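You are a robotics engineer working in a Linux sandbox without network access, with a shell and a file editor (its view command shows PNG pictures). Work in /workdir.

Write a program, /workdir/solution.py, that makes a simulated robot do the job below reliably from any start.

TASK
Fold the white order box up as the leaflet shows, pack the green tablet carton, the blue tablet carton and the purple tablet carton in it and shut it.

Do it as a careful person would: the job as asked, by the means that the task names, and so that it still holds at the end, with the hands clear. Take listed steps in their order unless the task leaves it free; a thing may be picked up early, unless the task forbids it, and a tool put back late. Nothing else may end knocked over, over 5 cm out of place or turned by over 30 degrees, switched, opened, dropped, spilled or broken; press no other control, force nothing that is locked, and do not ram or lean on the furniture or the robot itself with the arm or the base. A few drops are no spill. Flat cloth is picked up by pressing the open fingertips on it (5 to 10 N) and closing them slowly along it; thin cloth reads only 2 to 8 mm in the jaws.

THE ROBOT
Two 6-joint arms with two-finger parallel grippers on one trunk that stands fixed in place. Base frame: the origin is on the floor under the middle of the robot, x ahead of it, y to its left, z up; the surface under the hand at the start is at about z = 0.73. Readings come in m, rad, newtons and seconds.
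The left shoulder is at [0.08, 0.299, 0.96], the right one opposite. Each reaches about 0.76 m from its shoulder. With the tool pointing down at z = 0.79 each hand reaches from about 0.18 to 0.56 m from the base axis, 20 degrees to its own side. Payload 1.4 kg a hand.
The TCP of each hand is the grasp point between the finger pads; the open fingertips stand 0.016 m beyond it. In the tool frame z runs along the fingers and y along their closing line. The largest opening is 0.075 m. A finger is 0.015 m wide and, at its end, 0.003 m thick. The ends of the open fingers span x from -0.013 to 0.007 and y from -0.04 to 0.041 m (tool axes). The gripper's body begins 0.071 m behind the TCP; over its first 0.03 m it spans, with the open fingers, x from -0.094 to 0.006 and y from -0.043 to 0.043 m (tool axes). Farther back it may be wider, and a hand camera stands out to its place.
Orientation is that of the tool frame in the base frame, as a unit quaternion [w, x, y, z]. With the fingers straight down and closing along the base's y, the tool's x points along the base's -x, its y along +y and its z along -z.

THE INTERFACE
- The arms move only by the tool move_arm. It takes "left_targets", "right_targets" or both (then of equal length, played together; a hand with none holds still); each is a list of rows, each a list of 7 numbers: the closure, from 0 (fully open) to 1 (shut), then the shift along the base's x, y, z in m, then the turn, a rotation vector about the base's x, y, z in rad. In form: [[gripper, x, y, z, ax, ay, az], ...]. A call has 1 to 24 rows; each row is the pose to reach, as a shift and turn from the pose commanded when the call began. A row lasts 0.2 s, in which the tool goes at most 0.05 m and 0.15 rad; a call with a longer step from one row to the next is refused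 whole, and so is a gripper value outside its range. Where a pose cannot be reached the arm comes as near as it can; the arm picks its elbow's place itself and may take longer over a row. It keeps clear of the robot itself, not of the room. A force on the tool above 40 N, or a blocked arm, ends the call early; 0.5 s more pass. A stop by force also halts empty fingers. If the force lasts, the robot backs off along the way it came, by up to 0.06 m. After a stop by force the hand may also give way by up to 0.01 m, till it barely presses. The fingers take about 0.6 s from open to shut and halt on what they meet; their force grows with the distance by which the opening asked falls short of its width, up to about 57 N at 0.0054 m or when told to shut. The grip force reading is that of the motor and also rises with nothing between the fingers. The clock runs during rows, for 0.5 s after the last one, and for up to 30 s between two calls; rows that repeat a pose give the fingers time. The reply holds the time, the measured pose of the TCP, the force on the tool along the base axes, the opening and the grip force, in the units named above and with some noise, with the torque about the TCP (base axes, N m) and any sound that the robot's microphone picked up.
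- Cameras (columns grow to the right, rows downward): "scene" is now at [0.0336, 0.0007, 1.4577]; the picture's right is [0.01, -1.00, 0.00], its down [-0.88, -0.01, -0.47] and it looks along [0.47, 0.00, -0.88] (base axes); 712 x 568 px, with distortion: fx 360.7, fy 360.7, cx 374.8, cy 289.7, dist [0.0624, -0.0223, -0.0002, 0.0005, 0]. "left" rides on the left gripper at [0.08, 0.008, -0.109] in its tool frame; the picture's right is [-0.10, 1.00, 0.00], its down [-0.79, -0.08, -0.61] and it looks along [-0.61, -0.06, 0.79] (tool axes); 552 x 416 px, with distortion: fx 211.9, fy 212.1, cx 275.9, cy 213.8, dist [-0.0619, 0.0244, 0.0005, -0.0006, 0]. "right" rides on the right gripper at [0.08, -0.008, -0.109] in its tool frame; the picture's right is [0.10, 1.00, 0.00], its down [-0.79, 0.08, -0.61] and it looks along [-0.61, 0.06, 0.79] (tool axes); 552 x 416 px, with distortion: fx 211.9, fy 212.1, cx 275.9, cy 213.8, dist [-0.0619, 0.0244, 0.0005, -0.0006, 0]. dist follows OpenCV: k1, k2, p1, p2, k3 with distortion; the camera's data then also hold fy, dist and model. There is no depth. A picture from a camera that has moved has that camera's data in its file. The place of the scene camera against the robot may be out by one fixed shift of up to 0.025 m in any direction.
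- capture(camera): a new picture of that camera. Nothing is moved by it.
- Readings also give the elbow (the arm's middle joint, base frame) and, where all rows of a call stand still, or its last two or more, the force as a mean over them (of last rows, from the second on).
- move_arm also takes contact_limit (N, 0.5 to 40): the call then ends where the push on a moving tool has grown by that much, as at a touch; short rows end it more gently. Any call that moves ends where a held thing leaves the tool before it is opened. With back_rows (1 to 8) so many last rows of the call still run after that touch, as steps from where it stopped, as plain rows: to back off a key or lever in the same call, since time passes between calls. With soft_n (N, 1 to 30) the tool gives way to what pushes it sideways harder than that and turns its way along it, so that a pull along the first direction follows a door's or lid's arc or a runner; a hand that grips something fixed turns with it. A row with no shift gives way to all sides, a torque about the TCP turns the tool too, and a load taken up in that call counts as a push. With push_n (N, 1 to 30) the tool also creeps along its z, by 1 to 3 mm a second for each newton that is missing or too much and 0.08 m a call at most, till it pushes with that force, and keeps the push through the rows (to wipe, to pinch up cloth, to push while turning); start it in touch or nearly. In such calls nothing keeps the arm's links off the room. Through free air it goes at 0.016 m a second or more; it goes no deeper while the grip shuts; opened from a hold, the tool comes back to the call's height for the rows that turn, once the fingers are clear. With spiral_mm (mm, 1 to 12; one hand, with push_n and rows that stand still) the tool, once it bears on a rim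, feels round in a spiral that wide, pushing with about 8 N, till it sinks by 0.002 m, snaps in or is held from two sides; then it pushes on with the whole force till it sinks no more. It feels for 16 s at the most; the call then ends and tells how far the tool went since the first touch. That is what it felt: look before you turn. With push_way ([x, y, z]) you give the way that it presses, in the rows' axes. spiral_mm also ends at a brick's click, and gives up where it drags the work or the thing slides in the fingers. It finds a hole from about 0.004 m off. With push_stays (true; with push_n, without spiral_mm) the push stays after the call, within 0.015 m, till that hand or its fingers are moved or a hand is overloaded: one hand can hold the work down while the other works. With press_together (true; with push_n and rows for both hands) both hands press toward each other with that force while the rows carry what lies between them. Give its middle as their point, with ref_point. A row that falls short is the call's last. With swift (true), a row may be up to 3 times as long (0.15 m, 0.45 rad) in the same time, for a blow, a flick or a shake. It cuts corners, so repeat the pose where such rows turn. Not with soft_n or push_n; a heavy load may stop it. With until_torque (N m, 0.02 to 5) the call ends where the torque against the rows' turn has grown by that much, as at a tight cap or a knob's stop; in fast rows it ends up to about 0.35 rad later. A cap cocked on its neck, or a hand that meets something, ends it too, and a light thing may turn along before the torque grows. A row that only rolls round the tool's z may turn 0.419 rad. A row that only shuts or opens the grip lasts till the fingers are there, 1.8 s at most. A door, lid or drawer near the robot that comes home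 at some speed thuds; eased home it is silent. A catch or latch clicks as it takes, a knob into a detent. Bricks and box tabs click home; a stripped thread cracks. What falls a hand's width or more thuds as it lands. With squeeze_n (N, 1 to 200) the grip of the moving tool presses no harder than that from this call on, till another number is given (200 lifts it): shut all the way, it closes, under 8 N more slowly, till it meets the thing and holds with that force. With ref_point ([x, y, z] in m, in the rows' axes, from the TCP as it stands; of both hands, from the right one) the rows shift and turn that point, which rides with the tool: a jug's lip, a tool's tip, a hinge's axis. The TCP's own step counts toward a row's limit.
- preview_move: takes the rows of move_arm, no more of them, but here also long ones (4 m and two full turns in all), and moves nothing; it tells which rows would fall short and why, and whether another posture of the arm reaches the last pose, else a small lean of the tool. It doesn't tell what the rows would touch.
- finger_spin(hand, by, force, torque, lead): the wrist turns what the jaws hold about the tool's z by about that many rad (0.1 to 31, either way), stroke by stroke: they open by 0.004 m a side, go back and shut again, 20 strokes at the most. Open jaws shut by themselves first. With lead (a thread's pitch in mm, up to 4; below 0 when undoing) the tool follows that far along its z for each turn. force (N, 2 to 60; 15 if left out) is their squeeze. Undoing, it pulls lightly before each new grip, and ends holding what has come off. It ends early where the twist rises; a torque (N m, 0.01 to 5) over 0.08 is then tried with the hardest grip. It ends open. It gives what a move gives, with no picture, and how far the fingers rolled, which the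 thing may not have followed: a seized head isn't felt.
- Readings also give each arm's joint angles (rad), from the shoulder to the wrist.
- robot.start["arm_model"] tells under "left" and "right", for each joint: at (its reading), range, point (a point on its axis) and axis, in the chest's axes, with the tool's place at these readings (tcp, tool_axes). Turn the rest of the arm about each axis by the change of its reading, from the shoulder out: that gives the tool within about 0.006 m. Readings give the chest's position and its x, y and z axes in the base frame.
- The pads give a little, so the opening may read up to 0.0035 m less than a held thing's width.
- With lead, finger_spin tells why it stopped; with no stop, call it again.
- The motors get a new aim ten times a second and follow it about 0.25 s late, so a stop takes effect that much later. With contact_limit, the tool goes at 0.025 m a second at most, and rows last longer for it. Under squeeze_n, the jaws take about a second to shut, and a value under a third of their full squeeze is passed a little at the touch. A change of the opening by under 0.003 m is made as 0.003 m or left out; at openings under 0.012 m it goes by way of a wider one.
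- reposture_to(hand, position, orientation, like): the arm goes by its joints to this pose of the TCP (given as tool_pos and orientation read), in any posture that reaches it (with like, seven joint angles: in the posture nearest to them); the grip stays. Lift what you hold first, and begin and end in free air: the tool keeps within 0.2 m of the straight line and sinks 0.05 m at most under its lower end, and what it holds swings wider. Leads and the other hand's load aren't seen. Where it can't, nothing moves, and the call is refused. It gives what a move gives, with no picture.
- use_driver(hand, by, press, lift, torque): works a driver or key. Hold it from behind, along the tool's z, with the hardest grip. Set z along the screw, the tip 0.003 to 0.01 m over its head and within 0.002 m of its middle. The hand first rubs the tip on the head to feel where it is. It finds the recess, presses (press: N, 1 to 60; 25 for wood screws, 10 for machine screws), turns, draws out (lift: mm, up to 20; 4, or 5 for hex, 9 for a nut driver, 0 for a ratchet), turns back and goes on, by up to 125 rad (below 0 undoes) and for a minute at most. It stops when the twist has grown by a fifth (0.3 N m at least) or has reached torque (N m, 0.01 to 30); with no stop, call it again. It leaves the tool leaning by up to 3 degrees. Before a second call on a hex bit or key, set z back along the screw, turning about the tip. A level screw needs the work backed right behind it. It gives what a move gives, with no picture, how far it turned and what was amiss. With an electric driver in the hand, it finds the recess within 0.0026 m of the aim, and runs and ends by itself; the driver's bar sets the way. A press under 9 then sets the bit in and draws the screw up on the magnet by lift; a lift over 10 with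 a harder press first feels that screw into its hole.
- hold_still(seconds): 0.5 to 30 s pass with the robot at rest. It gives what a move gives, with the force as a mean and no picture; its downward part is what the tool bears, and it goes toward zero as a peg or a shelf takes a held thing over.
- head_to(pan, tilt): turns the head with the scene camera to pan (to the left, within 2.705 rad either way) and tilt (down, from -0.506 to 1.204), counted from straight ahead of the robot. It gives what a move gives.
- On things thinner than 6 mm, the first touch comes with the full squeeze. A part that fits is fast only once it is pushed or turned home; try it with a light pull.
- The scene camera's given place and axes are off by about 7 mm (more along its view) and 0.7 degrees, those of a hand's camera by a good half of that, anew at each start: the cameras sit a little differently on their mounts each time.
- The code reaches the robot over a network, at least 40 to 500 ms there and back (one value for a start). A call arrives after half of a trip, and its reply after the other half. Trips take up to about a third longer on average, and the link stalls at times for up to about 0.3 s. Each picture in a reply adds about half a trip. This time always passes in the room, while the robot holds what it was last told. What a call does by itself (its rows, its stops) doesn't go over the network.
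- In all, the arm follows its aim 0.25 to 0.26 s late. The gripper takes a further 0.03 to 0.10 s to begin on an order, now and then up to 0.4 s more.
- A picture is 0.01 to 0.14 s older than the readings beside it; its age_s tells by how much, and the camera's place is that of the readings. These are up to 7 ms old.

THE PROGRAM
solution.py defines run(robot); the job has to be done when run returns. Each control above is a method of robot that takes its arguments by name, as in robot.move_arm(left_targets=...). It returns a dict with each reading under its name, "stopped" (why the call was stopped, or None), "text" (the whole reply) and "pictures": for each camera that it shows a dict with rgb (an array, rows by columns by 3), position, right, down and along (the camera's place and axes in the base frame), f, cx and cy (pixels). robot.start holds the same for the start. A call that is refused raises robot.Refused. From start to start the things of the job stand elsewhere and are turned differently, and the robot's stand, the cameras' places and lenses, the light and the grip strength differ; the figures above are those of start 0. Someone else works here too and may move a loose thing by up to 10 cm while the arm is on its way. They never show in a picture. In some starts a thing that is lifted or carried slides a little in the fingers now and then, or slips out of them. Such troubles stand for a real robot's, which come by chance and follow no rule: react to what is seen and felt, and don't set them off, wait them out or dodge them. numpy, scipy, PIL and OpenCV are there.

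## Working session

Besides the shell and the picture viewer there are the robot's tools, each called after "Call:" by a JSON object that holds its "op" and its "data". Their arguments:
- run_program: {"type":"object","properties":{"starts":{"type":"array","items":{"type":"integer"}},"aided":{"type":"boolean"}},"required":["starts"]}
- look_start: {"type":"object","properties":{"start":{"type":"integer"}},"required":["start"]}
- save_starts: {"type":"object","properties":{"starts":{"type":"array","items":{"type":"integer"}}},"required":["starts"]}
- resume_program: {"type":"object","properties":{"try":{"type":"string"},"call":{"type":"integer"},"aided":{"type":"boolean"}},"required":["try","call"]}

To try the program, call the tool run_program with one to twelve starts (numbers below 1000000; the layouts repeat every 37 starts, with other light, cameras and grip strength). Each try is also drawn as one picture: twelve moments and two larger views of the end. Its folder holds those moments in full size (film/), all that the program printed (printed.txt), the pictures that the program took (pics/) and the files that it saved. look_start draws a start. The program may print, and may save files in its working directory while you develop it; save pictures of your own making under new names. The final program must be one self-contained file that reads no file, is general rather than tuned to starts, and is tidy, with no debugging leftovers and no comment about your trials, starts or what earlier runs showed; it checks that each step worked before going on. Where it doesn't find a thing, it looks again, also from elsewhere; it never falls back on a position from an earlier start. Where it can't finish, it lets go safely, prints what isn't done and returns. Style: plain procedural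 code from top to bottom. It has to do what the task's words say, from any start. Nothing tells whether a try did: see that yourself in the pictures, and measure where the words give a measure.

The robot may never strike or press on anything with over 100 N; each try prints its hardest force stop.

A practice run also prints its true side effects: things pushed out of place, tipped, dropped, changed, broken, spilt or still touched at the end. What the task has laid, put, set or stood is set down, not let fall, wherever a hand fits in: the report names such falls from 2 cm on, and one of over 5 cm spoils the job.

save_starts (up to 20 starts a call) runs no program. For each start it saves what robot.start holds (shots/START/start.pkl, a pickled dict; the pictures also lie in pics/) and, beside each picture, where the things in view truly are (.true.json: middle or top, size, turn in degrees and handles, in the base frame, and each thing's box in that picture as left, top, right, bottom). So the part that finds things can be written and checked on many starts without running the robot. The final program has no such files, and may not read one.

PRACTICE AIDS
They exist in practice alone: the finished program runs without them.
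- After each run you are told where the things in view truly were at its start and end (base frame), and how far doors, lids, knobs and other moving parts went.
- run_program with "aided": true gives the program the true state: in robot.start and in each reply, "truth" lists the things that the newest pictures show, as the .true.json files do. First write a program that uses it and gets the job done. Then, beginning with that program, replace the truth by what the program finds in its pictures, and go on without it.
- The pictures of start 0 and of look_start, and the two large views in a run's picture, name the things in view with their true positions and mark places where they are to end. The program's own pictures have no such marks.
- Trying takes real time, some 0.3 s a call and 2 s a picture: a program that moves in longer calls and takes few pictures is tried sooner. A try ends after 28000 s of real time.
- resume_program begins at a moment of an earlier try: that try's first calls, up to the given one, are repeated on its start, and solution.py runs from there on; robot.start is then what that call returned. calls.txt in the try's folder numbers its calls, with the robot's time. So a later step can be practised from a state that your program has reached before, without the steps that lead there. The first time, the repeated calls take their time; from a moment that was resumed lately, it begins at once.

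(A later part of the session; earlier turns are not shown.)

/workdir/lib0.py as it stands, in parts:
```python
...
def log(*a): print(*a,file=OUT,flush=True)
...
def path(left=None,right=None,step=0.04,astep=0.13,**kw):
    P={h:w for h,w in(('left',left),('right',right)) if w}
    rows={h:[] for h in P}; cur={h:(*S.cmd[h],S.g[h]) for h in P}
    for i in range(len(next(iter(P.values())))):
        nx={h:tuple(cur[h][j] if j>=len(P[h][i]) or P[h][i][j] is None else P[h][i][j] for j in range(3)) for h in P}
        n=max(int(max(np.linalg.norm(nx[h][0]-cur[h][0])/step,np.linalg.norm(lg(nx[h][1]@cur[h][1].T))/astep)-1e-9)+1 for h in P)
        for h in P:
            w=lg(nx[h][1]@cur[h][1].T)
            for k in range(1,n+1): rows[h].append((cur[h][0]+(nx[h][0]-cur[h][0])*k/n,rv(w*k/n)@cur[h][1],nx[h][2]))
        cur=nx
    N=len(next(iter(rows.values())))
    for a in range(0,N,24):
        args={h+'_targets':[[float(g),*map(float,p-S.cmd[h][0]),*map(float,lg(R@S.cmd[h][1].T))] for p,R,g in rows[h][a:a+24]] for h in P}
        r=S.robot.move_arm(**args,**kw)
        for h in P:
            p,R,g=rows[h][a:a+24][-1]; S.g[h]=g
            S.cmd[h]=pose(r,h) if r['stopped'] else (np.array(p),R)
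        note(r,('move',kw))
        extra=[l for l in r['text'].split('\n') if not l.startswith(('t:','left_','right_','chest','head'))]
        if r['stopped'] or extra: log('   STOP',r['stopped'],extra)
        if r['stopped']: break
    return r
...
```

```bash
cd /workdir; d=$(ls -d runs/* | tail -1); ls $d; cat $d/log.txt
```

```text
calls.txt
film
film.png
log.pkl
log.txt
pics
printed.txt
solution.py
   STOP None ["left joints allow a turn about the tool's z of: [2.094, -2.094]", "right joints allow a turn about the tool's z of: [2.094, -2.094]"]
 box [0.4, -0.059, 0.731] -88.0 0 
   STOP None ["left joints allow a turn about the tool's z of: [2.793, -1.396]"]
 l t 4.3 p [ 0.3977 -0.0127  0.7766] cmd-p [ 1.  -8.3 -2.7] rot [-1.3  0.3  0.7] F [-1.8, 1.4, 0.4] w 0.0
   STOP None ["left joints allow a turn about the tool's z of: [2.793, -1.396]"]
   STOP None ["left joints allow a turn about the tool's z of: [2.793, -1.396]"]
 l t 5.8 p [ 0.4007 -0.0231  0.7653] cmd-p [-2.3 -6.7 -6.3] rot [-0.6  0.6 -0.3] F [-2.5, 1.3, 0.9] w 0.0
   STOP None ["left joints allow a turn about the tool's z of: [2.793, -1.396]"]
dn l t 6.6 p [ 0.3999 -0.023   0.7608] cmd-p [-1.5 -6.8 -5.8] rot [-0.8  0.4 -0.3] F [-1.7, 1.2, 0.9] w 0.0
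   STOP None ["left joints allow a turn about the tool's z of: [2.793, -1.396]"]
dn l t 7.4 p [ 0.4006 -0.0248  0.7586] cmd-p [-2.2 -5.  -7.6] rot [-0.5  0.7 -0.1] F [-0.5, 0.8, 2.3] w 0.0
   STOP None ["left joints allow a turn about the tool's z of: [2.793, -1.396]"]
dn l t 8.2 p [ 0.4003 -0.0246  0.7542] cmd-p [-1.9 -5.2 -7.2] rot [-0.5  0.7 -0.1] F [-1.7, 1.1, 0.8] w 0.0
   STOP None ["left joints allow a turn about the tool's z of: [2.793, -1.396]"]
dn l t 8.9 p [ 0.3995 -0.0244  0.7491] cmd-p [-1.1 -5.4 -6.1] rot [-0.6  0.5 -0.2] F [-0.9, 1.7, 1.2] w 0.0
   STOP None ["left joints allow a turn about the tool's z of: [2.793, -1.396]"]
dn l t 9.7 p [ 0.4002 -0.0256  0.7486] cmd-p [-1.8 -4.2 -9.6] rot [-0.3  0.4 -0. ] F [-1.5, 1.4, 2.1] w 0.0
   STOP None ["left joints allow a turn about the tool's z of: [2.793, -1.396]"]
dn l t 10.5 p [ 0.4003 -0.0271  0.7486] cmd-p [ -1.9  -2.7 -13.6] rot [0.2 0.5 0. ] F [-3.3, 3.0, 4.4] w 0.0
   STOP None ["left joints allow a turn about the tool's z of: [2.793, -1.396]"]
dn l t 11.3 p [ 0.4013 -0.0292  0.748 ] cmd-p [ -2.9  -0.6 -17. ] rot [0.9 0.5 0.2] F [-2.8, 3.0, 5.5] w 0.0
   STOP None ["left joints allow a turn about the tool's z of: [2.793, -1.396]"]
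dn l t 12.0 p [ 0.402  -0.0317  0.7477] cmd-p [ -3.6   1.9 -20.7] rot [1.5 0.4 0.3] F [-3.0, 2.9, 7.5] w 0.0
   STOP None ["left joints allow a turn about the tool's z of: [2.793, -1.396]"]
dn l t 12.8 p [ 0.4026 -0.033   0.7471] cmd-p [ -4.2   3.2 -24.1] rot [2.1 0.5 0.4] F [-2.4, 4.9, 7.4] w 0.0
   STOP None ["right joints allow a turn about the tool's z of: [2.094, -2.094]"]
 r t 14.5 p [ 0.3983 -0.2275  0.772 ] cmd-p [6.5 6.5 1.9] rot [ 2.1 -2.   0.2] F [-2.5, 1.1, 0.1] w 0.0
   STOP None ["right joints allow a turn about the tool's z of: [2.094, -2.094]"]
   STOP None ["right joints allow a turn about the tool's z of: [2.094, -2.094]"]
 r t 16.1 p [ 0.4117 -0.2188  0.7667] cmd-p [-8.5  1.  -6.9] rot [0.1 1.3 0.3] F [-0.6, 0.4, 0.6] w 0.0
   STOP None ["right joints allow a turn about the tool's z of: [2.094, -2.094]"]
dn r t 16.8 p [ 0.4101 -0.2185  0.7633] cmd-p [-6.9  0.7 -7.5] rot [0.2 0.9 0.2] F [0.2, 0.0, 1.2] w 0.0
   STOP None ["right joints allow a turn about the tool's z of: [2.094, -2.094]"]
dn r t 17.6 p [ 0.409  -0.2186  0.7608] cmd-p [-5.8  0.8 -9. ] rot [0.2 0.9 0.2] F [0.2, -0.7, 1.6] w 0.0
   STOP None ["right joints allow a turn about the tool's z of: [2.094, -2.094]"]
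dn r t 18.4 p [ 0.409  -0.2184  0.7555] cmd-p [-5.8  0.6 -7.7] rot [0.2 0.7 0.2] F [0.5, 0.1, 0.8] w 0.0
   STOP None ["right joints allow a turn about the tool's z of: [2.094, -2.094]"]
dn r t 19.1 p [ 0.4082 -0.2183  0.752 ] cmd-p [-5.   0.5 -8.2] rot [0.2 0.5 0.2] F [-1.0, 0.5, 1.2] w 0.0
   STOP None ["right joints allow a turn about the tool's z of: [2.094, -2.094]"]
dn r t 19.9 p [ 0.4089 -0.2184  0.7483] cmd-p [-5.7  0.6 -8.5] rot [0.2 0.7 0.2] F [0.2, 0.3, 1.1] w 0.0
   STOP None ["right joints allow a turn about the tool's z of: [2.094, -2.094]"]
dn r t 20.7 p [ 0.4094 -0.2183  0.7445] cmd-p [-6.2  0.5 -8.7] rot [0.2 0.7 0.2] F [0.5, -0.2, 1.7] w 0.0
   STOP None ["right joints allow a turn about the tool's z of: [2.094, -2.094]"]
dn r t 21.5 p [ 0.4096 -0.2187  0.7441] cmd-p [ -6.4   0.9 -12.3] rot [0.2 0.7 0.2] F [0.0, 0.4, 5.3] w 0.0
   STOP None ["right joints allow a turn about the tool's z of: [2.094, -2.094]"]
dn r t 22.3 p [ 0.4094 -0.2184  0.7439] cmd-p [ -6.2   0.6 -16.1] rot [-0.2  0.8  0.4] F [-0.6, -0.6, 5.6] w 0.0
 box [0.402, -0.069, 0.731] -89.0 0 
   STOP None ["right joints allow a turn about the tool's z of: [2.094, -2.094]"]
in r t 23.3 p [ 0.4094 -0.2172  0.7439] cmd-p [ -6.2   3.4 -16.1] rot [-0.3  0.8  0.3] F [-0.8, -2.7, 7.4] w 0.0
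 box [0.402, -0.069, 0.731] -89.0 0 
   STOP None ["right joints allow a turn about the tool's z of: [2.094, -2.094]"]
in r t 24.0 p [ 0.4093 -0.2167  0.744 ] cmd-p [ -6.1   6.9 -16.2] rot [-0.3  0.7  0.4] F [-1.1, -5.7, 8.1] w 0.0
 box [0.402, -0.069, 0.731] -89.0 0 
   STOP None ["right joints allow a turn about the tool's z of: [2.094, -2.094]"]
in r t 25.0 p [ 0.4092 -0.216   0.7441] cmd-p [ -6.   10.2 -16.3] rot [-0.2  0.4  0.9] F [-0.8, -5.4, 7.7] w 0.0
 box [0.402, -0.069, 0.731] -89.0 0 
   STOP None ["right joints allow a turn about the tool's z of: [2.094, -2.094]"]
in r t 25.8 p [ 0.4092 -0.2155  0.7442] cmd-p [ -6.   13.7 -16.4] rot [-0.1  0.2  1.3] F [-0.5, -7.6, 8.6] w 0.0
 box [0.402, -0.07, 0.731] -89.0 0 
   STOP None ["right joints allow a turn about the tool's z of: [2.094, -2.094]"]
in r t 26.5 p [ 0.4092 -0.2149  0.7441] cmd-p [ -6.   17.1 -16.3] rot [ 0.  -0.1  1.6] F [-0.1, -7.8, 11.4] w 0.0
 box [0.402, -0.07, 0.731] -89.0 0 
   STOP None ["right joints allow a turn about the tool's z of: [2.094, -2.094]"]
in r t 27.3 p [ 0.4093 -0.2144  0.7442] cmd-p [ -6.1  20.6 -16.4] rot [ 0.5 -0.3  1.9] F [-0.7, -9.7, 13.6] w 0.0
 box [0.402, -0.07, 0.731] -89.0 0 
   STOP None ["right joints allow a turn about the tool's z of: [2.094, -2.094]"]
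in r t 28.1 p [ 0.4093 -0.2139  0.7442] cmd-p [ -6.1  24.1 -16.4] rot [ 1.3 -0.5  1.9] F [-0.5, -11.3, 13.3] w 0.0
 box [0.402, -0.07, 0.731] -89.0 0 
   STOP None ["right joints allow a turn about the tool's z of: [2.094, -2.094]"]
in r t 28.9 p [ 0.4093 -0.2131  0.7443] cmd-p [ -6.1  27.3 -16.5] rot [ 2.2 -0.5  2.1] F [0.5, -12.1, 14.6] w 0.0
 box [0.402, -0.07, 0.731] -89.0 0 
 box [0.402, -0.07, 0.731] -89.0 0 
   STOP None ["right joints allow a turn about the tool's z of: [2.094, -2.094]"]
up r t 29.9 p [ 0.4094 -0.2127  0.7446] cmd-p [ -6.2  28.9 -12.8] rot [ 2.9 -0.6  2.1] F [0.2, -11.9, 13.0] w 0.0
 box [0.402, -0.07, 0.731] -89.0 0 
   STOP None ["right joints allow a turn about the tool's z of: [2.094, -2.094]"]
up r t 30.8 p [ 0.4095 -0.2124  0.7449] cmd-p [-6.3 30.6 -9.1] rot [ 3.6 -0.4  2.1] F [0.3, -11.8, 11.4] w 0.0
 box [0.402, -0.07, 0.731] -89.0 0 
   STOP None ["right joints allow a turn about the tool's z of: [2.094, -2.094]"]
up r t 31.6 p [ 0.4114 -0.2011  0.7454] cmd-p [-8.2 21.3 -5.6] rot [3.5 0.8 1. ] F [1.4, -6.0, 6.1] w 0.0
 box [0.402, -0.07, 0.731] -89.0 0 
   STOP None ["right joints allow a turn about the tool's z of: [2.094, -2.094]"]
up r t 32.5 p [ 0.4114 -0.2009  0.7457] cmd-p [-8.2 23.1 -1.9] rot [3.5 0.9 1. ] F [1.1, -8.8, 7.0] w 0.0
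 box [0.402, -0.07, 0.731] -89.0 0 
   STOP None ["right joints allow a turn about the tool's z of: [2.094, -2.094]"]
up r t 33.4 p [ 0.4114 -0.2004  0.7461] cmd-p [-8.2 24.6  1.7] rot [3.5 0.9 1. ] F [1.5, -8.1, 4.7] w 0.0
 box [0.402, -0.07, 0.731] -89.0 0 
   STOP None ["right joints allow a turn about the tool's z of: [1.92, -2.094]"]
up r t 34.3 p [ 0.4114 -0.2001  0.7464] cmd-p [-8.2 26.3  5.4] rot [3.6 0.8 0.9] F [0.8, -8.9, 3.8] w 0.0
 box [0.402, -0.07, 0.731] -89.0 0 
   STOP None ["right joints allow a turn about the tool's z of: [1.92, -2.269]"]
up r t 35.2 p [ 0.4114 -0.1999  0.7467] cmd-p [-8.2 28.1  9.1] rot [4.3 0.9 0.8] F [2.1, -8.8, 2.0] w 0.0
 box [0.402, -0.07, 0.731] -89.0 0 
   STOP None ["right joints allow a turn about the tool's z of: [1.92, -2.269]"]
up r t 36.1 p [ 0.4112 -0.1996  0.7471] cmd-p [-8.  29.8 12.7] rot [5.  1.1 0.5] F [2.5, -8.2, -0.1] w 0.0
 box [0.402, -0.07, 0.731] -89.0 0 
   STOP None ["right joints allow a turn about the tool's z of: [1.92, -2.269]"]
up r t 37.0 p [ 0.4107 -0.1995  0.7475] cmd-p [-7.5 31.7 16.3] rot [5.6 1.1 0.4] F [1.8, -7.7, -2.6] w 0.0
 box [0.402, -0.07, 0.731] -89.0 0 
   STOP None ["right joints allow a turn about the tool's z of: [1.92, -2.269]"]
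up r t 37.9 p [ 0.4061 -0.1873  0.7534] cmd-p [-2.9 21.5 14.4] rot [ 4.  -0.   0.2] F [0.9, -1.2, -1.4] w 0.0
 box [0.402, -0.07, 0.731] -89.0 0 
   STOP None ["right joints allow a turn about the tool's z of: [1.92, -2.269]"]
in r t 38.7 p [ 0.4002 -0.1631  0.7592] cmd-p [3.  5.3 8.6] rot [ 1.  -1.3 -0.4] F [2.5, 0.3, -1.7] w 0.0
 box [0.402, -0.07, 0.731] -89.0 0 
   STOP None ["right joints allow a turn about the tool's z of: [1.92, -2.269]"]
in r t 39.6 p [ 0.3993 -0.1549  0.7598] cmd-p [3.9 5.1 8. ] rot [ 1.  -1.5 -0.5] F [2.2, -0.4, -1.1] w 0.0
 box [0.402, -0.07, 0.731] -89.0 0 
   STOP None ["right joints allow a turn about the tool's z of: [1.92, -2.269]"]
in r t 40.5 p [ 0.399  -0.1472  0.7597] cmd-p [4.2 5.4 8.1] rot [ 0.9 -1.3 -0.4] F [2.1, -0.8, -0.9] w 0.0
 box [0.402, -0.07, 0.731] -89.0 0 
   STOP None ["right joints allow a turn about the tool's z of: [1.92, -2.269]"]
in r t 41.4 p [ 0.3983 -0.1386  0.76  ] cmd-p [4.9 4.8 7.8] rot [ 0.8 -1.3 -0.4] F [2.1, 0.7, -1.4] w 0.0
 box [0.402, -0.07, 0.731] -89.0 0 
   STOP None ["right joints allow a turn about the tool's z of: [1.92, -2.269]"]
in r t 42.3 p [ 0.3977 -0.1301  0.7602] cmd-p [5.5 4.3 7.6] rot [ 0.8 -1.3 -0.4] F [0.4, -0.3, -1.1] w 0.0
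 box [0.402, -0.07, 0.731] -89.0 0 
   STOP None ["right joints allow a turn about the tool's z of: [1.745, -2.443]"]
in r t 43.2 p [ 0.3959 -0.1215  0.7605] cmd-p [7.3 3.7 7.3] rot [ 0.6 -1.6 -0.5] F [0.0, 0.3, -0.6] w 0.0
 box [0.402, -0.07, 0.731] -89.0 0 
   STOP None ["right joints allow a turn about the tool's z of: [2.094, -2.094]"]
 box [0.402, -0.07, 0.731] -89.0 0 
```

```bash
cd /workdir; sed -i "s/'chest','head'))/'chest','head','left joints','right joints'))/" lib0.py; ls runs/005_start7/pics/*.png | xargs -n1 basename | tr '\n' ' '; python3 -c "
import cv2,glob,numpy as np
f=sorted(glob.glob('runs/005_start7/pics/*right.png'))
ims=[cv2.resize(cv2.imread(f[i])[140:260,200:340],None,fx=3,fy=3,interpolation=cv2.INTER_CUBIC) for i in [1,2,4,5,8,11,12,13]]
cv2.imwrite('pics/ov.png',np.vstack([np.hstack(ims[:4]),np.hstack(ims[4:])]))
"
```

```text
000_left.png 000_right.png 000_scene.png 002_scene.png 017_left.png 030_right.png 031_scene.png 041_right.png 042_scene.png 044_right.png 046_right.png 048_right.png 050_right.png 052_right.png 055_right.png 057_right.png 059_right.png 061_right.png 063_right.png 065_right.png 068_right.png 070_right.png 072_right.png 074_right.png 076_right.png 078_scene.png 
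```

View /workdir/pics/ov.png

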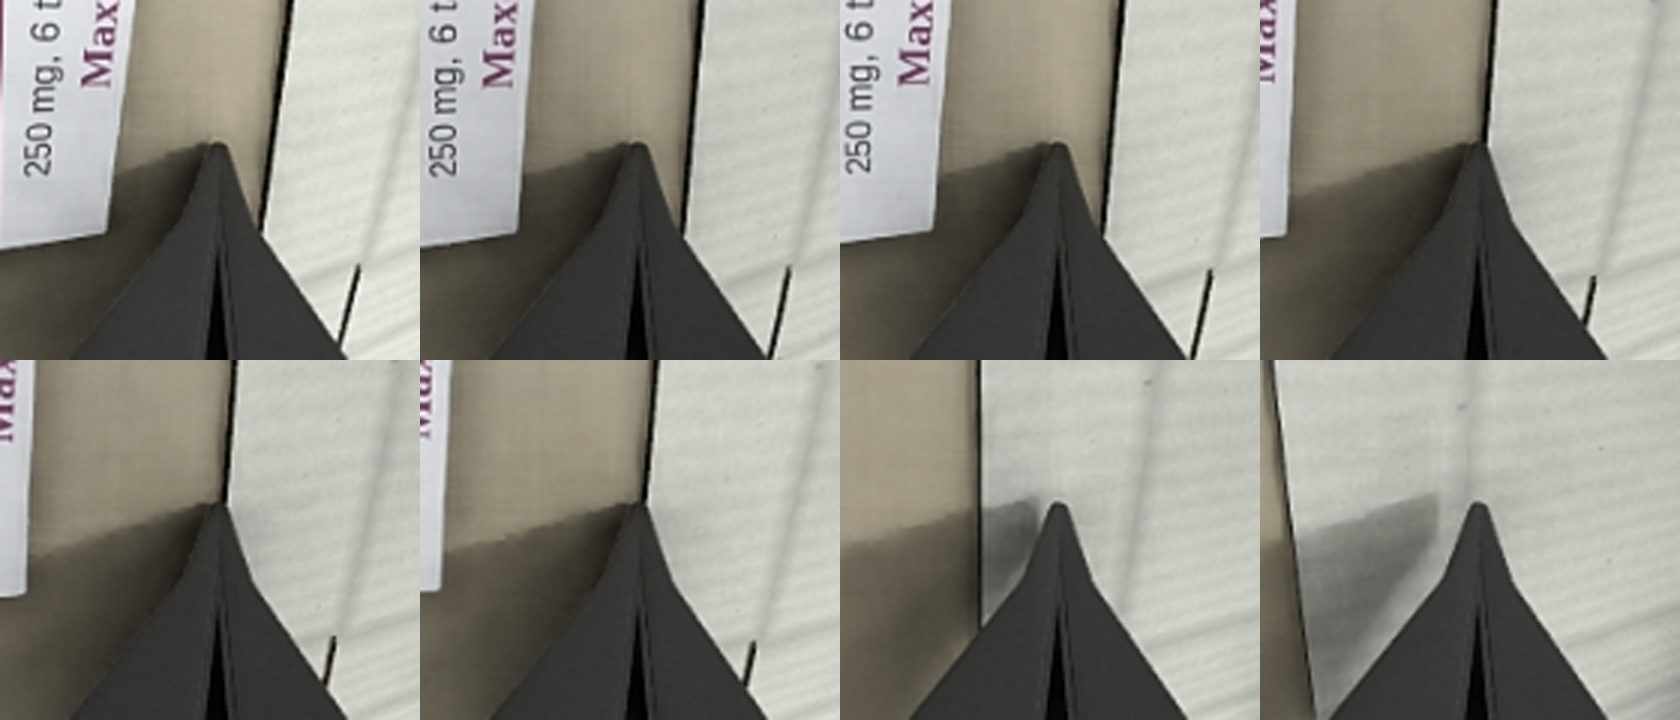

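```bash
cd /workdir; cat > kin.py <<'EOF'
J6=[0,1,3,4,5,6]
def rodr(a,t):
    K=np.array([[0,-a[2],a[1]],[a[2],0,-a[0]],[-a[1],a[0],0]]); return np.eye(3)+np.sin(t)*K+(1-np.cos(t))*K@K
class Kin:
    def __init__(s,start,h):
        m=start['arm_model'][h]; C=np.array(start['chest axes']).T; c=np.array(start['chest position'])
        s.at=np.array(m['at'])[J6]; s.rng=np.array(m['range'])[J6]
        s.pt=np.array(m['point'])[J6]@C.T+c; ax=np.array(m['axis'])[J6]@C.T; s.ax=ax/np.linalg.norm(ax,axis=1)[:,None]
        s.p=C@m['tcp']+c; s.R=Rot.from_matrix(C@np.array(m['tool_axes']).T).as_matrix()
    def fk(s,q):
        R=np.eye(3); t=np.zeros(3); A=[];P=[]
        for i in range(6):
            A.append(R@s.ax[i]); P.append(R@s.pt[i]+t)
            Q=rodr(s.ax[i],q[i]-s.at[i]); t=t+R@(s.pt[i]-Q@s.pt[i]); R=R@Q
        p=R@s.p+t; A=np.array(A);P=np.array(P)
        return p,R@s.R,np.vstack([np.cross(A,p-P).T,A.T]),P
    def ik(s,p,R,q):
        q=np.array(q,float)
        for i in range(60):
            a,Q,J,_=s.fk(q); e=np.r_[p-a,lg(R@Q.T)]
            if np.abs(e).max()<1e-6: break
            d=np.linalg.solve(J.T@J+1e-6*np.eye(6),J.T@e); q+=d*min(1,0.4/np.abs(d).max())
        return q,np.abs(e).max()
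EOF
cat > an1.py <<'EOF'
import pickle,numpy as np,sys
from scipy.spatial.transform import Rotation as Rot
np.set_printoptions(precision=1,suppress=True,linewidth=200)
exec(open('kin.py').read())
def lg(R): return Rot.from_matrix(R).as_rotvec()
def pose(r,h):
    q=r[h+'_orientation']; return np.array(r[h+'_tool_pos']),Rot.from_quat([q[1],q[2],q[3],q[0]]).as_matrix()
L=pickle.load(open(sys.argv[1]+'/log.pkl','rb'))
print(L[2].keys())
h='right';K=Kin(L[0],h);prev=None
for r in L:
    if r['what']=='cap' or h+'_tool_pos' not in r: continue
    q=np.array(r[h+'_joint angles'])[J6]; p,R,J,_=K.fk(q); a,Q=pose(r,h)
    qc,_=K.ik(*r['cmd'][h],q)
    if prev is None or np.abs(q-prev).max()>0.004: print(r['t'],'fkerr',(p-a)*1000,'dq',(q-prev)*1000 if prev is not None else 0,'qc-q',(qc-q)*1000,'tau',J.T@np.r_[r[h+'_contact_force'],r[h+'_ft_torque']])
    prev=q
EOF
python3 an1.py runs/005_start7
```

```text
dict_keys(['what', 'cmd', 'stopped', 'text', 'taken', 'truth'])
0.0 fkerr [-0.3 -0.2  0.3] dq 0 qc-q [ 0.2  1.  -0.3 -1.1  0.4  1.2] tau [-0.  -0.1 -0.1 -0.   0.  -0. ]
1.6 fkerr [0.1 0.  0.4] dq [-346.  -35.  145.  -83.    7. -322.] qc-q [  7.2 -25.5  17.4 -15.3   4.7  -9.9] tau [ 0.1 -0.1 -0.7 -0.6 -0.1 -0. ]
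4.3 fkerr [-0.5 -0.3  0. ] dq [ -2.   0.   2.  -5.   0. -13.] qc-q [  9.2 -25.5  15.4 -10.3   4.7   3.1] tau [ 0.1 -0.1 -0.7 -0.5 -0.1  0. ]
14.5 fkerr [ 0.   0.2 -0.1] dq [   0.  468.   -2. -431. -480.  -40.] qc-q [  2.6  -2.7   2.  -30.8 -38.4  -2.7] tau [ 0.5  0.5  1.   0.6 -0.1  0.1]
15.3 fkerr [-0.4 -0.2 -0.2] dq [  0.  11.  -3. -68. -53.  -2.] qc-q [  3.5   8.6  12.2 -25.1 -22.7  -3.3] tau [ 0.2 -0.1  0.3  0.3 -0.1  0.1]
16.1 fkerr [ 0.1  0.1 -0.1] dq [ 2.  7.  3. -9. -3. -2.] qc-q [ 1.1 12.4 19.5 -6.8 -4.2 -3.3] tau [ 0.1 -0.1  0.1  0.1 -0.1  0.1]
16.8 fkerr [-0.  -0.2 -0. ] dq [ 0. 10.  0. -1.  0.  0.] qc-q [  1.1  12.7  20.4 -17.   -4.2  -3.3] tau [-0.  -0.4 -0.2  0.  -0.1  0. ]
17.6 fkerr [ 0.3 -0.1  0. ] dq [ 0.  4.  5. -9.  0.  0.] qc-q [  1.1  19.2  16.  -19.1  -4.2  -3.3] tau [-0.3 -0.5 -0.3  0.1 -0.   0. ]
18.4 fkerr [-0.3 -0.3 -0.2] dq [  0.  14.   2. -14.   0.   0.] qc-q [  1.1  15.8  14.3 -16.   -4.2  -3.3] tau [-0.  -0.3 -0.3 -0.  -0.1  0.1]
19.1 fkerr [-0.4 -0.4 -0.2] dq [ 0. 10.  0. -5.  0.  0.] qc-q [  1.1  16.5  14.5 -21.8  -4.2  -3.3] tau [ 0.2 -0.2  0.2  0.3 -0.1  0.1]
19.9 fkerr [-0.2 -0.3 -0. ] dq [  0.   9.   0. -13.   0.   0.] qc-q [  1.1  18.3  14.4 -19.6  -4.2  -3.3] tau [ 0.1 -0.4 -0.2  0.  -0.1  0. ]
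20.7 fkerr [-0.4  0.3 -0.1] dq [  2.  10.   0. -12.   0.   0.] qc-q [ -0.9  19.2  14.  -18.1  -4.2  -3.3] tau [-0.1 -0.6 -0.4 -0.  -0.1  0. ]
22.3 fkerr [-0.3 -0.  -0.3] dq [-2.  4.  0. -2. -7.  0.] qc-q [  3.1  37.4  12.6 -35.9   2.8  -3.3] tau [-0.2 -1.7 -0.5  0.4 -0.4  0.1]
25.0 fkerr [-0.9  0.2 -0.6] dq [ 2.  0.  2.  0.  2. 10.] qc-q [ 27.9  34.1  17.7 -56.3   2.5  18.7] tau [-1.8 -2.4 -0.7  0.5  0.1 -0. ]
25.8 fkerr [-0.5 -0.2 -0.7] dq [ 0.  0.  0. -2.  2. 11.] qc-q [ 38.1  33.2  19.6 -61.6   0.5  19.7] tau [-2.6 -2.7 -1.   0.5  0.3 -0.1]
26.5 fkerr [-0.6 -0.2 -0.4] dq [ 1.  0.  0.  0.  1. 10.] qc-q [ 47.4  32.5  21.2 -68.7  -0.5  21.6] tau [-2.7 -3.8 -1.5  0.5  0.2 -0.1]
27.3 fkerr [ 0.2 -0.2 -0.2] dq [ 4. -2. -2.  0.  9.  9.] qc-q [ 53.6  33.9  24.7 -75.7  -9.3  24.6] tau [-3.3 -4.4 -1.7  0.7  0.2 -0.1]
28.1 fkerr [-0.6  0.  -0.4] dq [ 7. -3.  2.  0. 14.  8.] qc-q [ 56.8  36.3  23.9 -82.6 -23.2  28.5] tau [-3.9 -4.4 -1.7  0.6  0.5 -0.2]
28.9 fkerr [-0.3  0.1 -0.1] dq [ 7. -4.  0.  0. 14. 11.] qc-q [ 60.   39.9  24.8 -89.3 -36.9  29.5] tau [-4.3 -5.  -2.2  0.5  0.7 -0.2]
29.9 fkerr [-0.6  0.  -0.1] dq [ 5. -3.  0.  2. 12.  9.] qc-q [ 60.1  31.5  26.  -84.2 -48.7  26.4] tau [-4.2 -4.4 -1.9  0.5  0.8 -0.2]
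30.8 fkerr [-0.2 -0.2  0. ] dq [ 5. -4.  0.  0. 12.  3.] qc-q [ 60.2  24.3  27.  -77.  -60.6  29.4] tau [-4.2 -3.8 -1.7  0.4  0.9 -0.2]
31.6 fkerr [ 0.  -0.2  0.1] dq [ 30.  -7.   7. -28.  -1.  11.] qc-q [ 35.3  20.2  20.6 -41.6 -59.4  24.3] tau [-2.2 -2.3 -1.3 -0.   0.5 -0.1]
34.3 fkerr [-0.  -0.7 -0.2] dq [ 1. -1.  0.  0.  5.  2.] qc-q [ 47.5  -9.3  20.7 -20.3 -63.8  39.1] tau [-3.2 -1.4 -0.7  0.   1.1 -0.3]
35.2 fkerr [-0.2 -0.   0.1] dq [ 7. -4.  0.  2. 12.  4.] qc-q [ 45.6 -15.9  20.1 -14.3 -75.5  41. ] tau [-3.3 -1.  -0.9 -0.3  1.2 -0.3]
36.1 fkerr [-0.8  0.1 -0.4] dq [ 6. -3.  2.  1. 11.  0.] qc-q [ 44.7 -23.2  17.2  -7.1 -86.3  46.9] tau [-3.1 -0.4 -0.8 -0.4  1.3 -0.4]
37.0 fkerr [-0.1 -0.3 -0.1] dq [ 3. -4.  0.  2. 10.  3.] qc-q [ 46.7 -29.5  16.1  -0.8 -96.   49.8] tau [-2.8  0.6 -0.1 -0.4  1.4 -0.4]
37.9 fkerr [ 0.1 -0.   0.3] dq [ 21.  -9.   0.  16. -30.  21.] qc-q [ 30.8 -30.6  14.6  -8.3 -65.7  34.7] tau [-0.5  0.3 -0.1 -0.3  0.3 -0.1]
38.7 fkerr [ 0.1 -0.4 -0.2] dq [ 44.  -1.   0.  -2. -50.  40.] qc-q [  6.9 -28.8  13.5 -18.  -14.4  18.1] tau [-0.2  0.1 -0.7 -0.6  0.2 -0.1]
39.6 fkerr [-0.6  0.  -0.3] dq [21.  0.  0. -7. -2. 25.] qc-q [  5.9 -27.6  11.5 -22.1 -10.9  16.4] tau [-0.4 -0.1 -0.7 -0.5  0.2 -0.1]
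40.5 fkerr [-0.1  0.1 -0.2] dq [ 19.   0.   0. -14.   0.  22.] qc-q [  6.8 -25.9   8.6 -18.7  -9.1  17.5] tau [-0.5 -0.1 -0.6 -0.4  0.3 -0.1]
41.4 fkerr [-0.2 -0.  -0.3] dq [ 21.   0.   0. -12.   0.  23.] qc-q [  5.5 -23.7   4.7 -16.8  -7.1  17.3] tau [-0.1  0.1 -0.6 -0.5  0.2 -0. ]
42.3 fkerr [-0.6  0.  -0.3] dq [ 21.   0.   0. -12.   0.  24.] qc-q [  4.1 -21.   -0.1 -14.2  -4.9  15.9] tau [-0.1  0.3  0.  -0.1  0.2 -0.1]
43.2 fkerr [-0.6 -0.1 -0.3] dq [21.  0.  0. -9.  0. 25.] qc-q [  2.5 -17.8  -5.9 -14.   -2.5  13.2] tau [ 0.2  0.2  0.1 -0.   0.  -0. ]
44.3 fkerr [ 0.1  0.2 -0.4] dq [-149.   -2.   13.   47.    0. -138.] qc-q [  2.4 -27.7   1.5  19.3 -15.2 -21.7] tau [-0.4  0.1 -0.6 -0.5  0.2  0. ]
```

```bash
cd /workdir; cat > lib1.py <<'EOF'
import numpy as np, cv2, pickle, time
from scipy.spatial.transform import Rotation as Rot
np.set_printoptions(precision=4,suppress=True,linewidth=200)
LOG=[]; OUT=open('log.txt','w')
def log(*a): print(*a,file=OUT,flush=True)
class S: pass
HANDS=('left','right')
def pose(h,r=None):
    r=r or S.r;q=r[h+'_orientation']; return np.array(r[h+'_tool_pos']),Rot.from_quat([q[1],q[2],q[3],q[0]]).as_matrix()
def rv(v): return Rot.from_rotvec(v).as_matrix()
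def lg(R): return Rot.from_matrix(R).as_rotvec()
DOWN=np.diag([-1.,1,-1])
#KIN
def qmeas(h): return S.K[h].ik(*pose(h),np.array(S.r[h+'_joint angles'])[J6])[0]
def init(robot):
    S.robot=robot; S.r=robot.start; S.truth={}
    S.K={h:Kin(S.r,h) for h in HANDS}
    S.cmd={h:pose(h) for h in HANDS}; S.aim=dict(S.cmd); S.g={h:float(np.clip(1-S.r[h+'_grip_width']/0.075,0,1)) for h in HANDS}
    S.q={h:qmeas(h) for h in HANDS}; S.s={h:np.zeros(6) for h in HANDS}
    S.x={h:np.array([[0,d] for d in(.005,.02,.016,.018,.007,.014)]) for h in HANDS}
    S.P={h:np.array([np.diag([.004**2,.005**2])]*6) for h in HANDS}
    note(S.r,'start')
def note(r,what,**k):
    if 'left_tool_pos' in r: S.r=r
    for t in r.get('truth',[]) or []: S.truth[t['name'].replace('white order box','').strip() or 'box']=t
    LOG.append(dict(what=what,cmd=dict(S.cmd),aim=dict(S.aim),**k,**{k:v for k,v in r.items() if k not in('pictures',)}))
def save(): pickle.dump(LOG,open('log.pkl','wb'))
def path(left=None,right=None,step=0.03,astep=0.10,free=False,fresh=False,**kw):
    P={h:w for h,w in(('left',left),('right',right)) if w}
    rows={h:[] for h in P}; cur={h:(*S.aim[h],S.g[h]) for h in P}
    for i in range(len(next(iter(P.values())))):
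        nx={h:tuple(cur[h][j] if j>=len(P[h][i]) or P[h][i][j] is None else P[h][i][j] for j in range(3)) for h in P}
        n=max(int(max(np.linalg.norm(nx[h][0]-cur[h][0])/step,np.linalg.norm(lg(nx[h][1]@cur[h][1].T))/astep)-1e-9)+1 for h in P)
        for h in P:
            w=lg(nx[h][1]@cur[h][1].T)
            for k in range(1,n+1): rows[h].append((cur[h][0]+(nx[h][0]-cur[h][0])*k/n,rv(w*k/n)@cur[h][1],nx[h][2]))
        cur=nx
    N=len(next(iter(rows.values())))
    for a in range(0,N,24):
        args={};last={};q0={h:qmeas(h) for h in P}
        for h in P:
            K=S.K[h];out=[]
            if fresh and a==0: S.q[h]=q0[h]
            for p,R,g in rows[h][a:a+24]:
                q,err=K.ik(p,R,S.q[h])
                if err>1e-4 or (q<K.rng[:,0]).any() or (q>K.rng[:,1]).any(): log('UNREACH',h,p,q.round(2),err); raise RuntimeError('unreachable')
                S.s[h]=np.clip(S.s[h]+(q-S.q[h])/0.001,-1,1); S.q[h]=q
                qc=q+S.x[h][:,0]+S.x[h][:,1]*S.s[h]; pc,Rc,_,_=K.fk(qc)
                out.append([float(g),*map(float,pc-S.cmd[h][0]),*map(float,lg(Rc@S.cmd[h][1].T))]); last[h]=(pc,Rc,qc,p,R,g)
            args[h+'_targets']=out
        r=S.robot.move_arm(**args,**kw); S.r=r
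        for h in P:
            pc,Rc,qc,p,R,g=last[h]; S.g[h]=g; q=qmeas(h)
            if r['stopped']: S.cmd[h]=pose(h); S.aim[h]=pose(h); S.q[h]=q; S.P[h][:,0,0]+=.015**2; continue
            S.cmd[h]=(pc,Rc); S.aim[h]=(p,R)
            if free:
                for j in range(6):
                    S.P[h][j]+=np.diag([.0015**2,.001**2])
                    if abs(S.s[h][j])>.99 and ((q[j]-q0[h][j])*S.s[h][j]>0.002 or (S.q[h][j]-q[j])*S.s[h][j]>0):
                        H=np.array([1,S.s[h][j]]); Pj=S.P[h][j]; k=Pj@H/(H@Pj@H+.002**2)
                        S.x[h][j]+=k*(qc[j]-q[j]-H@S.x[h][j]); S.P[h][j]=Pj-np.outer(k,H@Pj)
        note(r,('move',kw),args=args,free=free)
        extra=[l for l in r['text'].split('\n') if not l.startswith(('t:','left_','right_','chest','head','left joints','right joints'))]
        if r['stopped'] or extra: log('   STOP',r['stopped'],extra)
        if r['stopped']: break
    return r
def go(h,p=None,R=None,g=None,**kw): return path(**{h:[(None if p is None else np.array(p,float),R,g)]},**kw)
def rel(h,d,**kw): return go(h,S.aim[h][0]+d,**kw)
def settle(h,tol=0.0012,n=3):
    for i in range(n):
        if np.linalg.norm(pose(h)[0]-S.aim[h][0])<tol: break
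        go(h,free=True,fresh=True)
def cap(c='scene'):
    r=S.robot.capture(camera=c); note(r,'cap'); return r['pictures'][c]
def show(h,tag=''):
    p,R=pose(h); log(tag,h[0],'t',S.r['t'],'p',p,'aim-p',((S.aim[h][0]-p)*1000).round(1),'F',S.r[h+'_contact_force'],angles())
AB={'right side':'Rs','left side':'Ls','right front ear':'Rfe','left front ear':'Lfe','right back ear':'Rbe','left back ear':'Lbe','front wall':'fw','wall top':'wt','inner wall':'iw','back wall':'bw','lid':'lid','right lid wing':'Rw','left lid wing':'Lw','lid flap':'fl'}
def angles(): return ' '.join(f"{a}={S.truth[n]['now']:.0f}" for n,a in AB.items() if n in S.truth and abs(S.truth[n]['now'])>0.5)
def state(tag=''):
    b=S.truth['box']; log(tag,'t',S.r['t'],'box',b['centre'],b['yaw'],b.get('tilt'),angles())
def boxframe():
    b=S.truth['box']; a=np.radians(b['yaw']); return np.array([*b['centre'][:2],0.73]),rv([0,0,a])
def B(x,y,z):
    c,R=boxframe(); return c+R@np.array([x,y,z])/1000
def V(x,y,z): return boxframe()[1]@np.array([x,y,z])/1000
def tool(z,x):
    z=np.array(z,float); z/=np.linalg.norm(z); x=np.array(x,float); x-=z*(x@z); x/=np.linalg.norm(x)
    return np.stack([x,np.cross(z,x),z],1)
def TB(z,x): return boxframe()[1]@tool(z,x)
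TIP=np.array([0,0,0.016])
def tcp(p,R,off=TIP): return p-R@off
def sind(a): return np.sin(np.radians(a))
def cosd(a): return np.cos(np.radians(a))
def run(robot):
    init(robot)
    try: main()
    finally: save()
EOF
cat > mk.sh <<'EOF'
#!/bin/bash
sed -e '/^#KIN/r kin.py' lib1.py | cat - "$@" > solution.py; python3 -m py_compile solution.py
EOF
chmod +x mk.sh
cat > e2.py <<'EOF'
def hold(h,x,y,R,press=10):
    go(h,tcp(B(x,y,25),R),R,1,free=True); go(h,tcp(B(x,y,12),R),free=True); settle(h); show(h,'above')
    go(h,tcp(B(x,y,3-press),R),step=0.008); show(h,'hold'); state()
def side(h,sg,R,off,g,tag):
    P=lambda r,z: tcp(B(sg*r,0,z),R,off)
    go(h,P(134,40),R,g,free=True); go(h,P(134,10),free=True); settle(h); show(h,tag+' above')
    go(h,P(134,-4),step=0.005); show(h,'down'); dz=(pose(h)[0][2]-P(134,0)[2])*1000
    go(h,P(134,dz)); go(h,P(120,dz),step=0.005); show(h,'in'); cap(h)
    for r,z in[(119,5),(117,10),(112,15),(105,20)]:
        go(h,P(r,dz+z),step=0.005); show(h,'up')
    cap(h)
    for r,z in[(88,25),(120,25),(70,25),(120,25),(58,15),(120,25)]:
        go(h,P(r,dz+z),step=0.015); show(h,f'r{r}')
    S.robot.hold_still(seconds=5); cap(h); state()
    go(h,P(130,80)); cap()
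def main():
    path(left=[(np.array([0.3,0.3,0.92]),DOWN,1)],right=[(np.array([0.35,-0.3,0.92]),DOWN,1)],free=True); cap(); state()
    hold('left',-70,0,TB([sind(25),0,-cosd(25)],[0,-1,0]))
    R=TB([-sind(12),0,-cosd(12)],[0,-1,0]); sy=np.sign((boxframe()[1].T@R)[0,1])
    side('right',1,R,np.array([0,sy*0.0375,0.016]),0,'pad')
    rel('left',[0,0.03,0.08])
    go('left',[0.35,0.25,0.85],DOWN,free=True)
    hold('right',20,0,TB([-sind(25),0,-cosd(25)],[0,-1,0]))
    R=TB([sind(12),0,-cosd(12)],[0,-1,0]); sy=np.sign((boxframe()[1].T@R)[0,1])
    side('left',-1,R,np.array([0,-sy*0.003,0.016]),1,'shut')
    log(S.x)
EOF
./mk.sh e2.py
```

```text
(no output)
```

Call:
{"op": "run_program", "data": {"starts": [7], "aided": true}}

```text
start 7: the program ran to its end; ended at 72 s after 61 calls; force stops 0; side effects: order box is still touched; picture: runs/006_start7/film.png
truly, at the start (base frame, m): white order box middle [0.4, -0.059, 0.731], turned -88.0 degrees; green tablet carton middle [0.267, 0.171, 0.738], turned 113.0 degrees; white order box inside top [0.401, -0.059, 0.733], turned -88.0 degrees; blue tablet carton middle [0.428, 0.13, 0.738], turned 142.0 degrees; purple tablet carton middle [0.371, -0.259, 0.738], turned 173.0 degrees; white order box right front ear middle [0.324, -0.168, 0.731], turned to -0.0 degrees (shut 90.0, open 0.0); white order box right side middle [0.403, -0.166, 0.731], turned to -0.0 degrees (shut 90.0, open 0.0); white order box front wall middle [0.323, -0.061, 0.731], turned to -0.0 degrees (shut 90.0, open 0.0); white order box right back ear middle [0.48, -0.163, 0.731], turned to 0.0 degrees (shut 90.0, open 0.0); white order box wall top middle [0.299, -0.062, 0.731], turned to -0.0 degrees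 (shut 90.0, open 0.0); white order box inner wall middle [0.275, -0.063, 0.731], turned to -0.0 degrees (shut 90.0, open 0.0); white order box back wall middle [0.477, -0.056, 0.731], turned to -0.0 degrees (shut 90.0, open 0.0); white order box right lid wing middle [0.554, -0.151, 0.731], turned to 0.0 degrees (shut 90.0, open 0.0); white order box left front ear middle [0.318, 0.045, 0.732], turned to -0.0 degrees (shut 90.0, open 0.0); white order box left side middle [0.396, 0.048, 0.731], turned to -0.0 degrees (shut 90.0, open 0.0); white order box lid middle [0.549, -0.054, 0.732], turned to 0.0 degrees (shut 90.0, open 0.0)
truly, at the end (base frame, m): white order box middle [0.4, -0.057, 0.731], turned -89.0 degrees; green tablet carton middle [0.267, 0.171, 0.738], turned 113.0 degrees; white order box inside top [0.401, -0.057, 0.733], turned -89.0 degrees; blue tablet carton middle [0.428, 0.13, 0.738], turned 142.0 degrees; purple tablet carton middle [0.371, -0.259, 0.738], turned 173.0 degrees; white order box right side middle [0.402, -0.165, 0.731], turned to 0.0 degrees (shut 90.0, open 0.0); white order box back wall middle [0.477, -0.056, 0.731], turned to 0.0 degrees (shut 90.0, open 0.0); white order box front wall middle [0.322, -0.059, 0.732], turned to 0.0 degrees (shut 90.0, open 0.0); white order box left side middle [0.397, 0.05, 0.731], turned to 0.0 degrees (shut 90.0, open 0.0); white order box right back ear middle [0.479, -0.162, 0.732], turned to 0.0 degrees (shut 90.0, open 0.0); white order box wall top middle [0.299, -0.06, 0.732], turned to 0.0 degrees (shut 90.0, open 0.0); white order box right front ear middle [0.323, -0.166, 0.732], turned to 0.1 degrees (shut 90.0, open 0.0); white order box left back ear middle [0.474,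 0.051, 0.732], turned to 0.0 degrees (shut 90.0, open 0.0); white order box left front ear middle [0.318, 0.048, 0.732], turned to 0.0 degrees (shut 90.0, open 0.0); white order box inner wall middle [0.275, -0.06, 0.732], turned to -0.0 degrees (shut 90.0, open 0.0); white order box lid middle [0.549, -0.054, 0.732], turned to -0.0 degrees (shut 90.0, open 0.0)
truly, parts that move: white order box right front ear turns from 90 (shut) to 0 (open) degrees: -0 at the start, -0 to 0.1 on the way, 0.1 at the end; white order box right side turns from 90 (shut) to 0 (open) degrees: -0 at the start, -0 to -0 on the way, 0 at the end; white order box front wall turns from 90 (shut) to 0 (open) degrees: -0 at the start, -0 to -0 on the way, 0 at the end; white order box right back ear turns from 90 (shut) to 0 (open) degrees: 0 at the start, 0 to 0 on the way, 0 at the end; white order box wall top turns from 90 (shut) to 0 (open) degrees: -0 at the start, -0 to -0 on the way, 0 at the end; white order box inner wall turns from 90 (shut) to 0 (open) degrees: -0 at the start, -0 to -0 on the way, -0 at the end; white order box back wall turns from 90 (shut) to 0 (open) degrees: -0 at the start, -0 to -0 on the way, 0 at the end; white order box right lid wing turns from 90 (shut) to 0 (open) degrees: 0 at the start, 0 to 0 on the way, -0 at the end
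```

```bash
cd /workdir; d=$(ls -d runs/* | tail -1); cat $d/log.txt
```

```text
 t 1.8 box [0.4, -0.059, 0.731] -88.0 0 
above l t 8.2 p [0.3936 0.02   0.7545] aim-p [ 3.7 -2.3  2. ] F [-1.3, -0.1, 0.6] 
hold l t 9.4 p [0.3964 0.0179 0.7476] aim-p [  0.9  -0.2 -10.1] F [-3.0, 3.6, 7.7] 
 t 9.4 box [0.4, -0.059, 0.731] -88.0 0 
pad above r t 14.8 p [ 0.4034 -0.1606  0.7626] aim-p [0.1 0.  0.8] F [-2.9, 0.5, 0.5] 
down r t 15.9 p [ 0.4053 -0.1599  0.7531] aim-p [-1.8 -0.7 -3.7] F [1.9, -0.1, 5.4] 
in r t 18.0 p [ 0.4038 -0.148   0.7539] aim-p [-0.8  1.4 -0.8] F [-3.3, -1.5, 0.6] 
up r t 19.1 p [ 0.4039 -0.1479  0.7568] aim-p [-0.9  2.3  1.3] F [0.5, -0.8, -1.2] 
up r t 20.1 p [ 0.4018 -0.1449  0.7588] aim-p [1.1 1.3 4.3] F [0.0, -0.5, -2.6] 
up r t 21.1 p [ 0.4024 -0.1413  0.7652] aim-p [0.3 2.7 2.9] F [0.4, 1.1, -1.8] 
up r t 22.0 p [ 0.4006 -0.134   0.7688] aim-p [1.9 2.4 4.3] F [0.5, 0.6, -1.2] 
r88 r t 23.1 p [ 0.4005 -0.1156  0.7746] aim-p [1.4 1.  3.5] F [-2.3, -0.6, 0.4] 
r120 r t 24.3 p [ 0.4025 -0.1429  0.7745] aim-p [ 0.5 -3.7  3.6] F [2.4, 0.3, -1.3] 
r70 r t 25.7 p [ 0.3993 -0.0965  0.7804] aim-p [ 2.  -0.1 -2.3] F [-2.1, -1.5, -0.2] 
r120 r t 27.1 p [ 0.4    -0.1449  0.7732] aim-p [ 3.  -2.7  4.9] F [3.1, 2.1, -0.1] 
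r58 r t 28.6 p [ 0.4037 -0.0847  0.7688] aim-p [-2.8 -0.9 -0.7] F [-2.6, -2.4, 0.5] 
r120 r t 30.2 p [ 0.3988 -0.1441  0.7743] aim-p [ 4.2 -3.5  3.8] F [1.9, 0.7, -0.4] 
 t 30.2 box [0.4, -0.061, 0.731] -88.0 0 
above r t 42.5 p [ 0.401  -0.0877  0.7571] aim-p [-0.1 -0.  -0.6] F [0.1, 0.5, 0.1] 
hold r t 43.7 p [ 0.4032 -0.0847  0.7495] aim-p [ -2.3  -3.  -12. ] F [0.6, -2.2, 8.0] 
 t 43.7 box [0.4, -0.06, 0.731] -88.0 0 
shut above l t 49.2 p [0.3951 0.0744 0.7569] aim-p [ 0.2  0.9 -0.6] F [-0.6, 0.4, 0.3] 
down l t 50.4 p [0.3975 0.0756 0.7462] aim-p [ 0.1 -0.2 -3.9] F [-3.9, 0.6, 2.5] 
in l t 52.3 p [0.3983 0.0618 0.7492] aim-p [-0.4 -0.4 -3. ] F [-1.5, 0.9, 1.8] 
up l t 53.4 p [0.3992 0.0595 0.7539] aim-p [-1.3  0.9 -2.7] F [-0.2, 0.5, -1.3] 
up l t 54.4 p [0.3972 0.0599 0.7552] aim-p [ 0.7 -1.5  1. ] F [0.2, -0.7, -1.5] 
up l t 55.4 p [0.3975 0.0561 0.7585] aim-p [ 0.5 -2.7  2.7] F [-0.6, 1.2, -1.6] 
up l t 56.3 p [0.3962 0.0498 0.7632] aim-p [ 2.  -2.4  3. ] F [0.3, 0.1, -1.6] 
r88 l t 57.4 p [0.3997 0.0314 0.7738] aim-p [-1.2 -1.  -2.6] F [-2.3, 1.2, 1.3] 
r120 l t 58.6 p [0.3973 0.0642 0.7689] aim-p [ 0.6 -1.8  2.3] F [3.5, -2.3, -1.5] 
r70 l t 60.0 p [0.3993 0.0127 0.7733] aim-p [-0.5 -0.3 -2.1] F [-2.3, 2.3, 0.3] 
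r120 l t 61.4 p [0.3948 0.0643 0.7673] aim-p [ 3.1 -1.9  3.9] F [2.4, -2.5, -1.1] 
r58 l t 62.9 p [ 0.3999 -0.002   0.7639] aim-p [-0.9  2.4 -2.7] F [-2.4, 2.1, 0.8] 
r120 l t 64.7 p [0.398  0.0632 0.7686] aim-p [-0.1 -0.8  2.6] F [2.7, -2.9, -0.9] 
 t 64.7 box [0.4, -0.057, 0.731] -89.0 0 
{'left': array([[-0.0007,  0.0063],
       [-0.0031,  0.0199],
       [ 0.    ,  0.0125],
       [-0.0016,  0.013 ],
       [-0.0017,  0.011 ],
       [ 0.0022,  0.0121]]), 'right': array([[ 0.0054,  0.0014],
       [ 0.0009,  0.0201],
       [-0.003 ,  0.0117],
       [-0.0065,  0.0174],
       [-0.0061,  0.0133],
       [ 0.0029,  0.0094]])}
```

```bash
cd /workdir; cat > e2.py <<'EOF'
def hold(h,x,y,R,press=12):
    go(h,tcp(B(x,y,25),R),R,1,free=True); go(h,tcp(B(x,y,12),R),free=True); settle(h)
    go(h,tcp(B(x,y,3-press),R),step=0.008); show(h,'hold'); state()
def side(h,sg,R,off,g,tag,pic=False):
    P=lambda r,z: tcp(B(sg*r,0,z),R,off)
    def sh(t):
        p,Q=pose(h); c,Rb=boxframe(); log(tag,t,(Rb.T@(p+Q@off-c)*1000).round(1),'F',(Rb.T@S.r[h+'_contact_force']).round(0),angles())
    go(h,P(133,30),R,g,free=True); go(h,P(133,8),free=True); settle(h)
    go(h,P(133,-4),step=0.005); sh('down')
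    go(h,P(122,-4),step=0.005); sh('in')
    go(h,P(112,-4),step=0.005); sh('in')
    if pic: cap(h)
    for r,z in[(112,0),(112,4),(112,8),(110,13),(105,20)]:
        go(h,P(r,z),step=0.005); sh('up')
        if pic and z in(4,13): cap(h)
    if S.truth[('left','right')[sg>0]+' side']['now']>5:
        for r,z in[(88,25),(120,25),(70,25),(120,25),(58,15),(120,25)]:
            go(h,P(r,z),step=0.015); sh(f'r{r}')
        S.robot.hold_still(seconds=5); cap(h); state(); return True
def main():
    path(left=[(np.array([0.3,0.3,0.92]),DOWN,1)],right=[(np.array([0.35,-0.3,0.92]),DOWN,1)],free=True); cap(); state()
    hold('left',-70,0,TB([sind(25),0,-cosd(25)],[0,-1,0]))
    for b,g,o in[(12,0,.0375),(12,1,-.003),(0,1,-.003),(30,0,.0375),(60,0,.0375)]:
        R=TB([-sind(b),0,-cosd(b)],[0,-1,0]); sy=np.sign((boxframe()[1].T@R)[0,1])
        if side('right',1,R,np.array([0,sy*o,0.016]),g,f'b{b}g{g}',b==12 and g==0): break
EOF
./mk.sh e2.py
```

```text
(no output)
```

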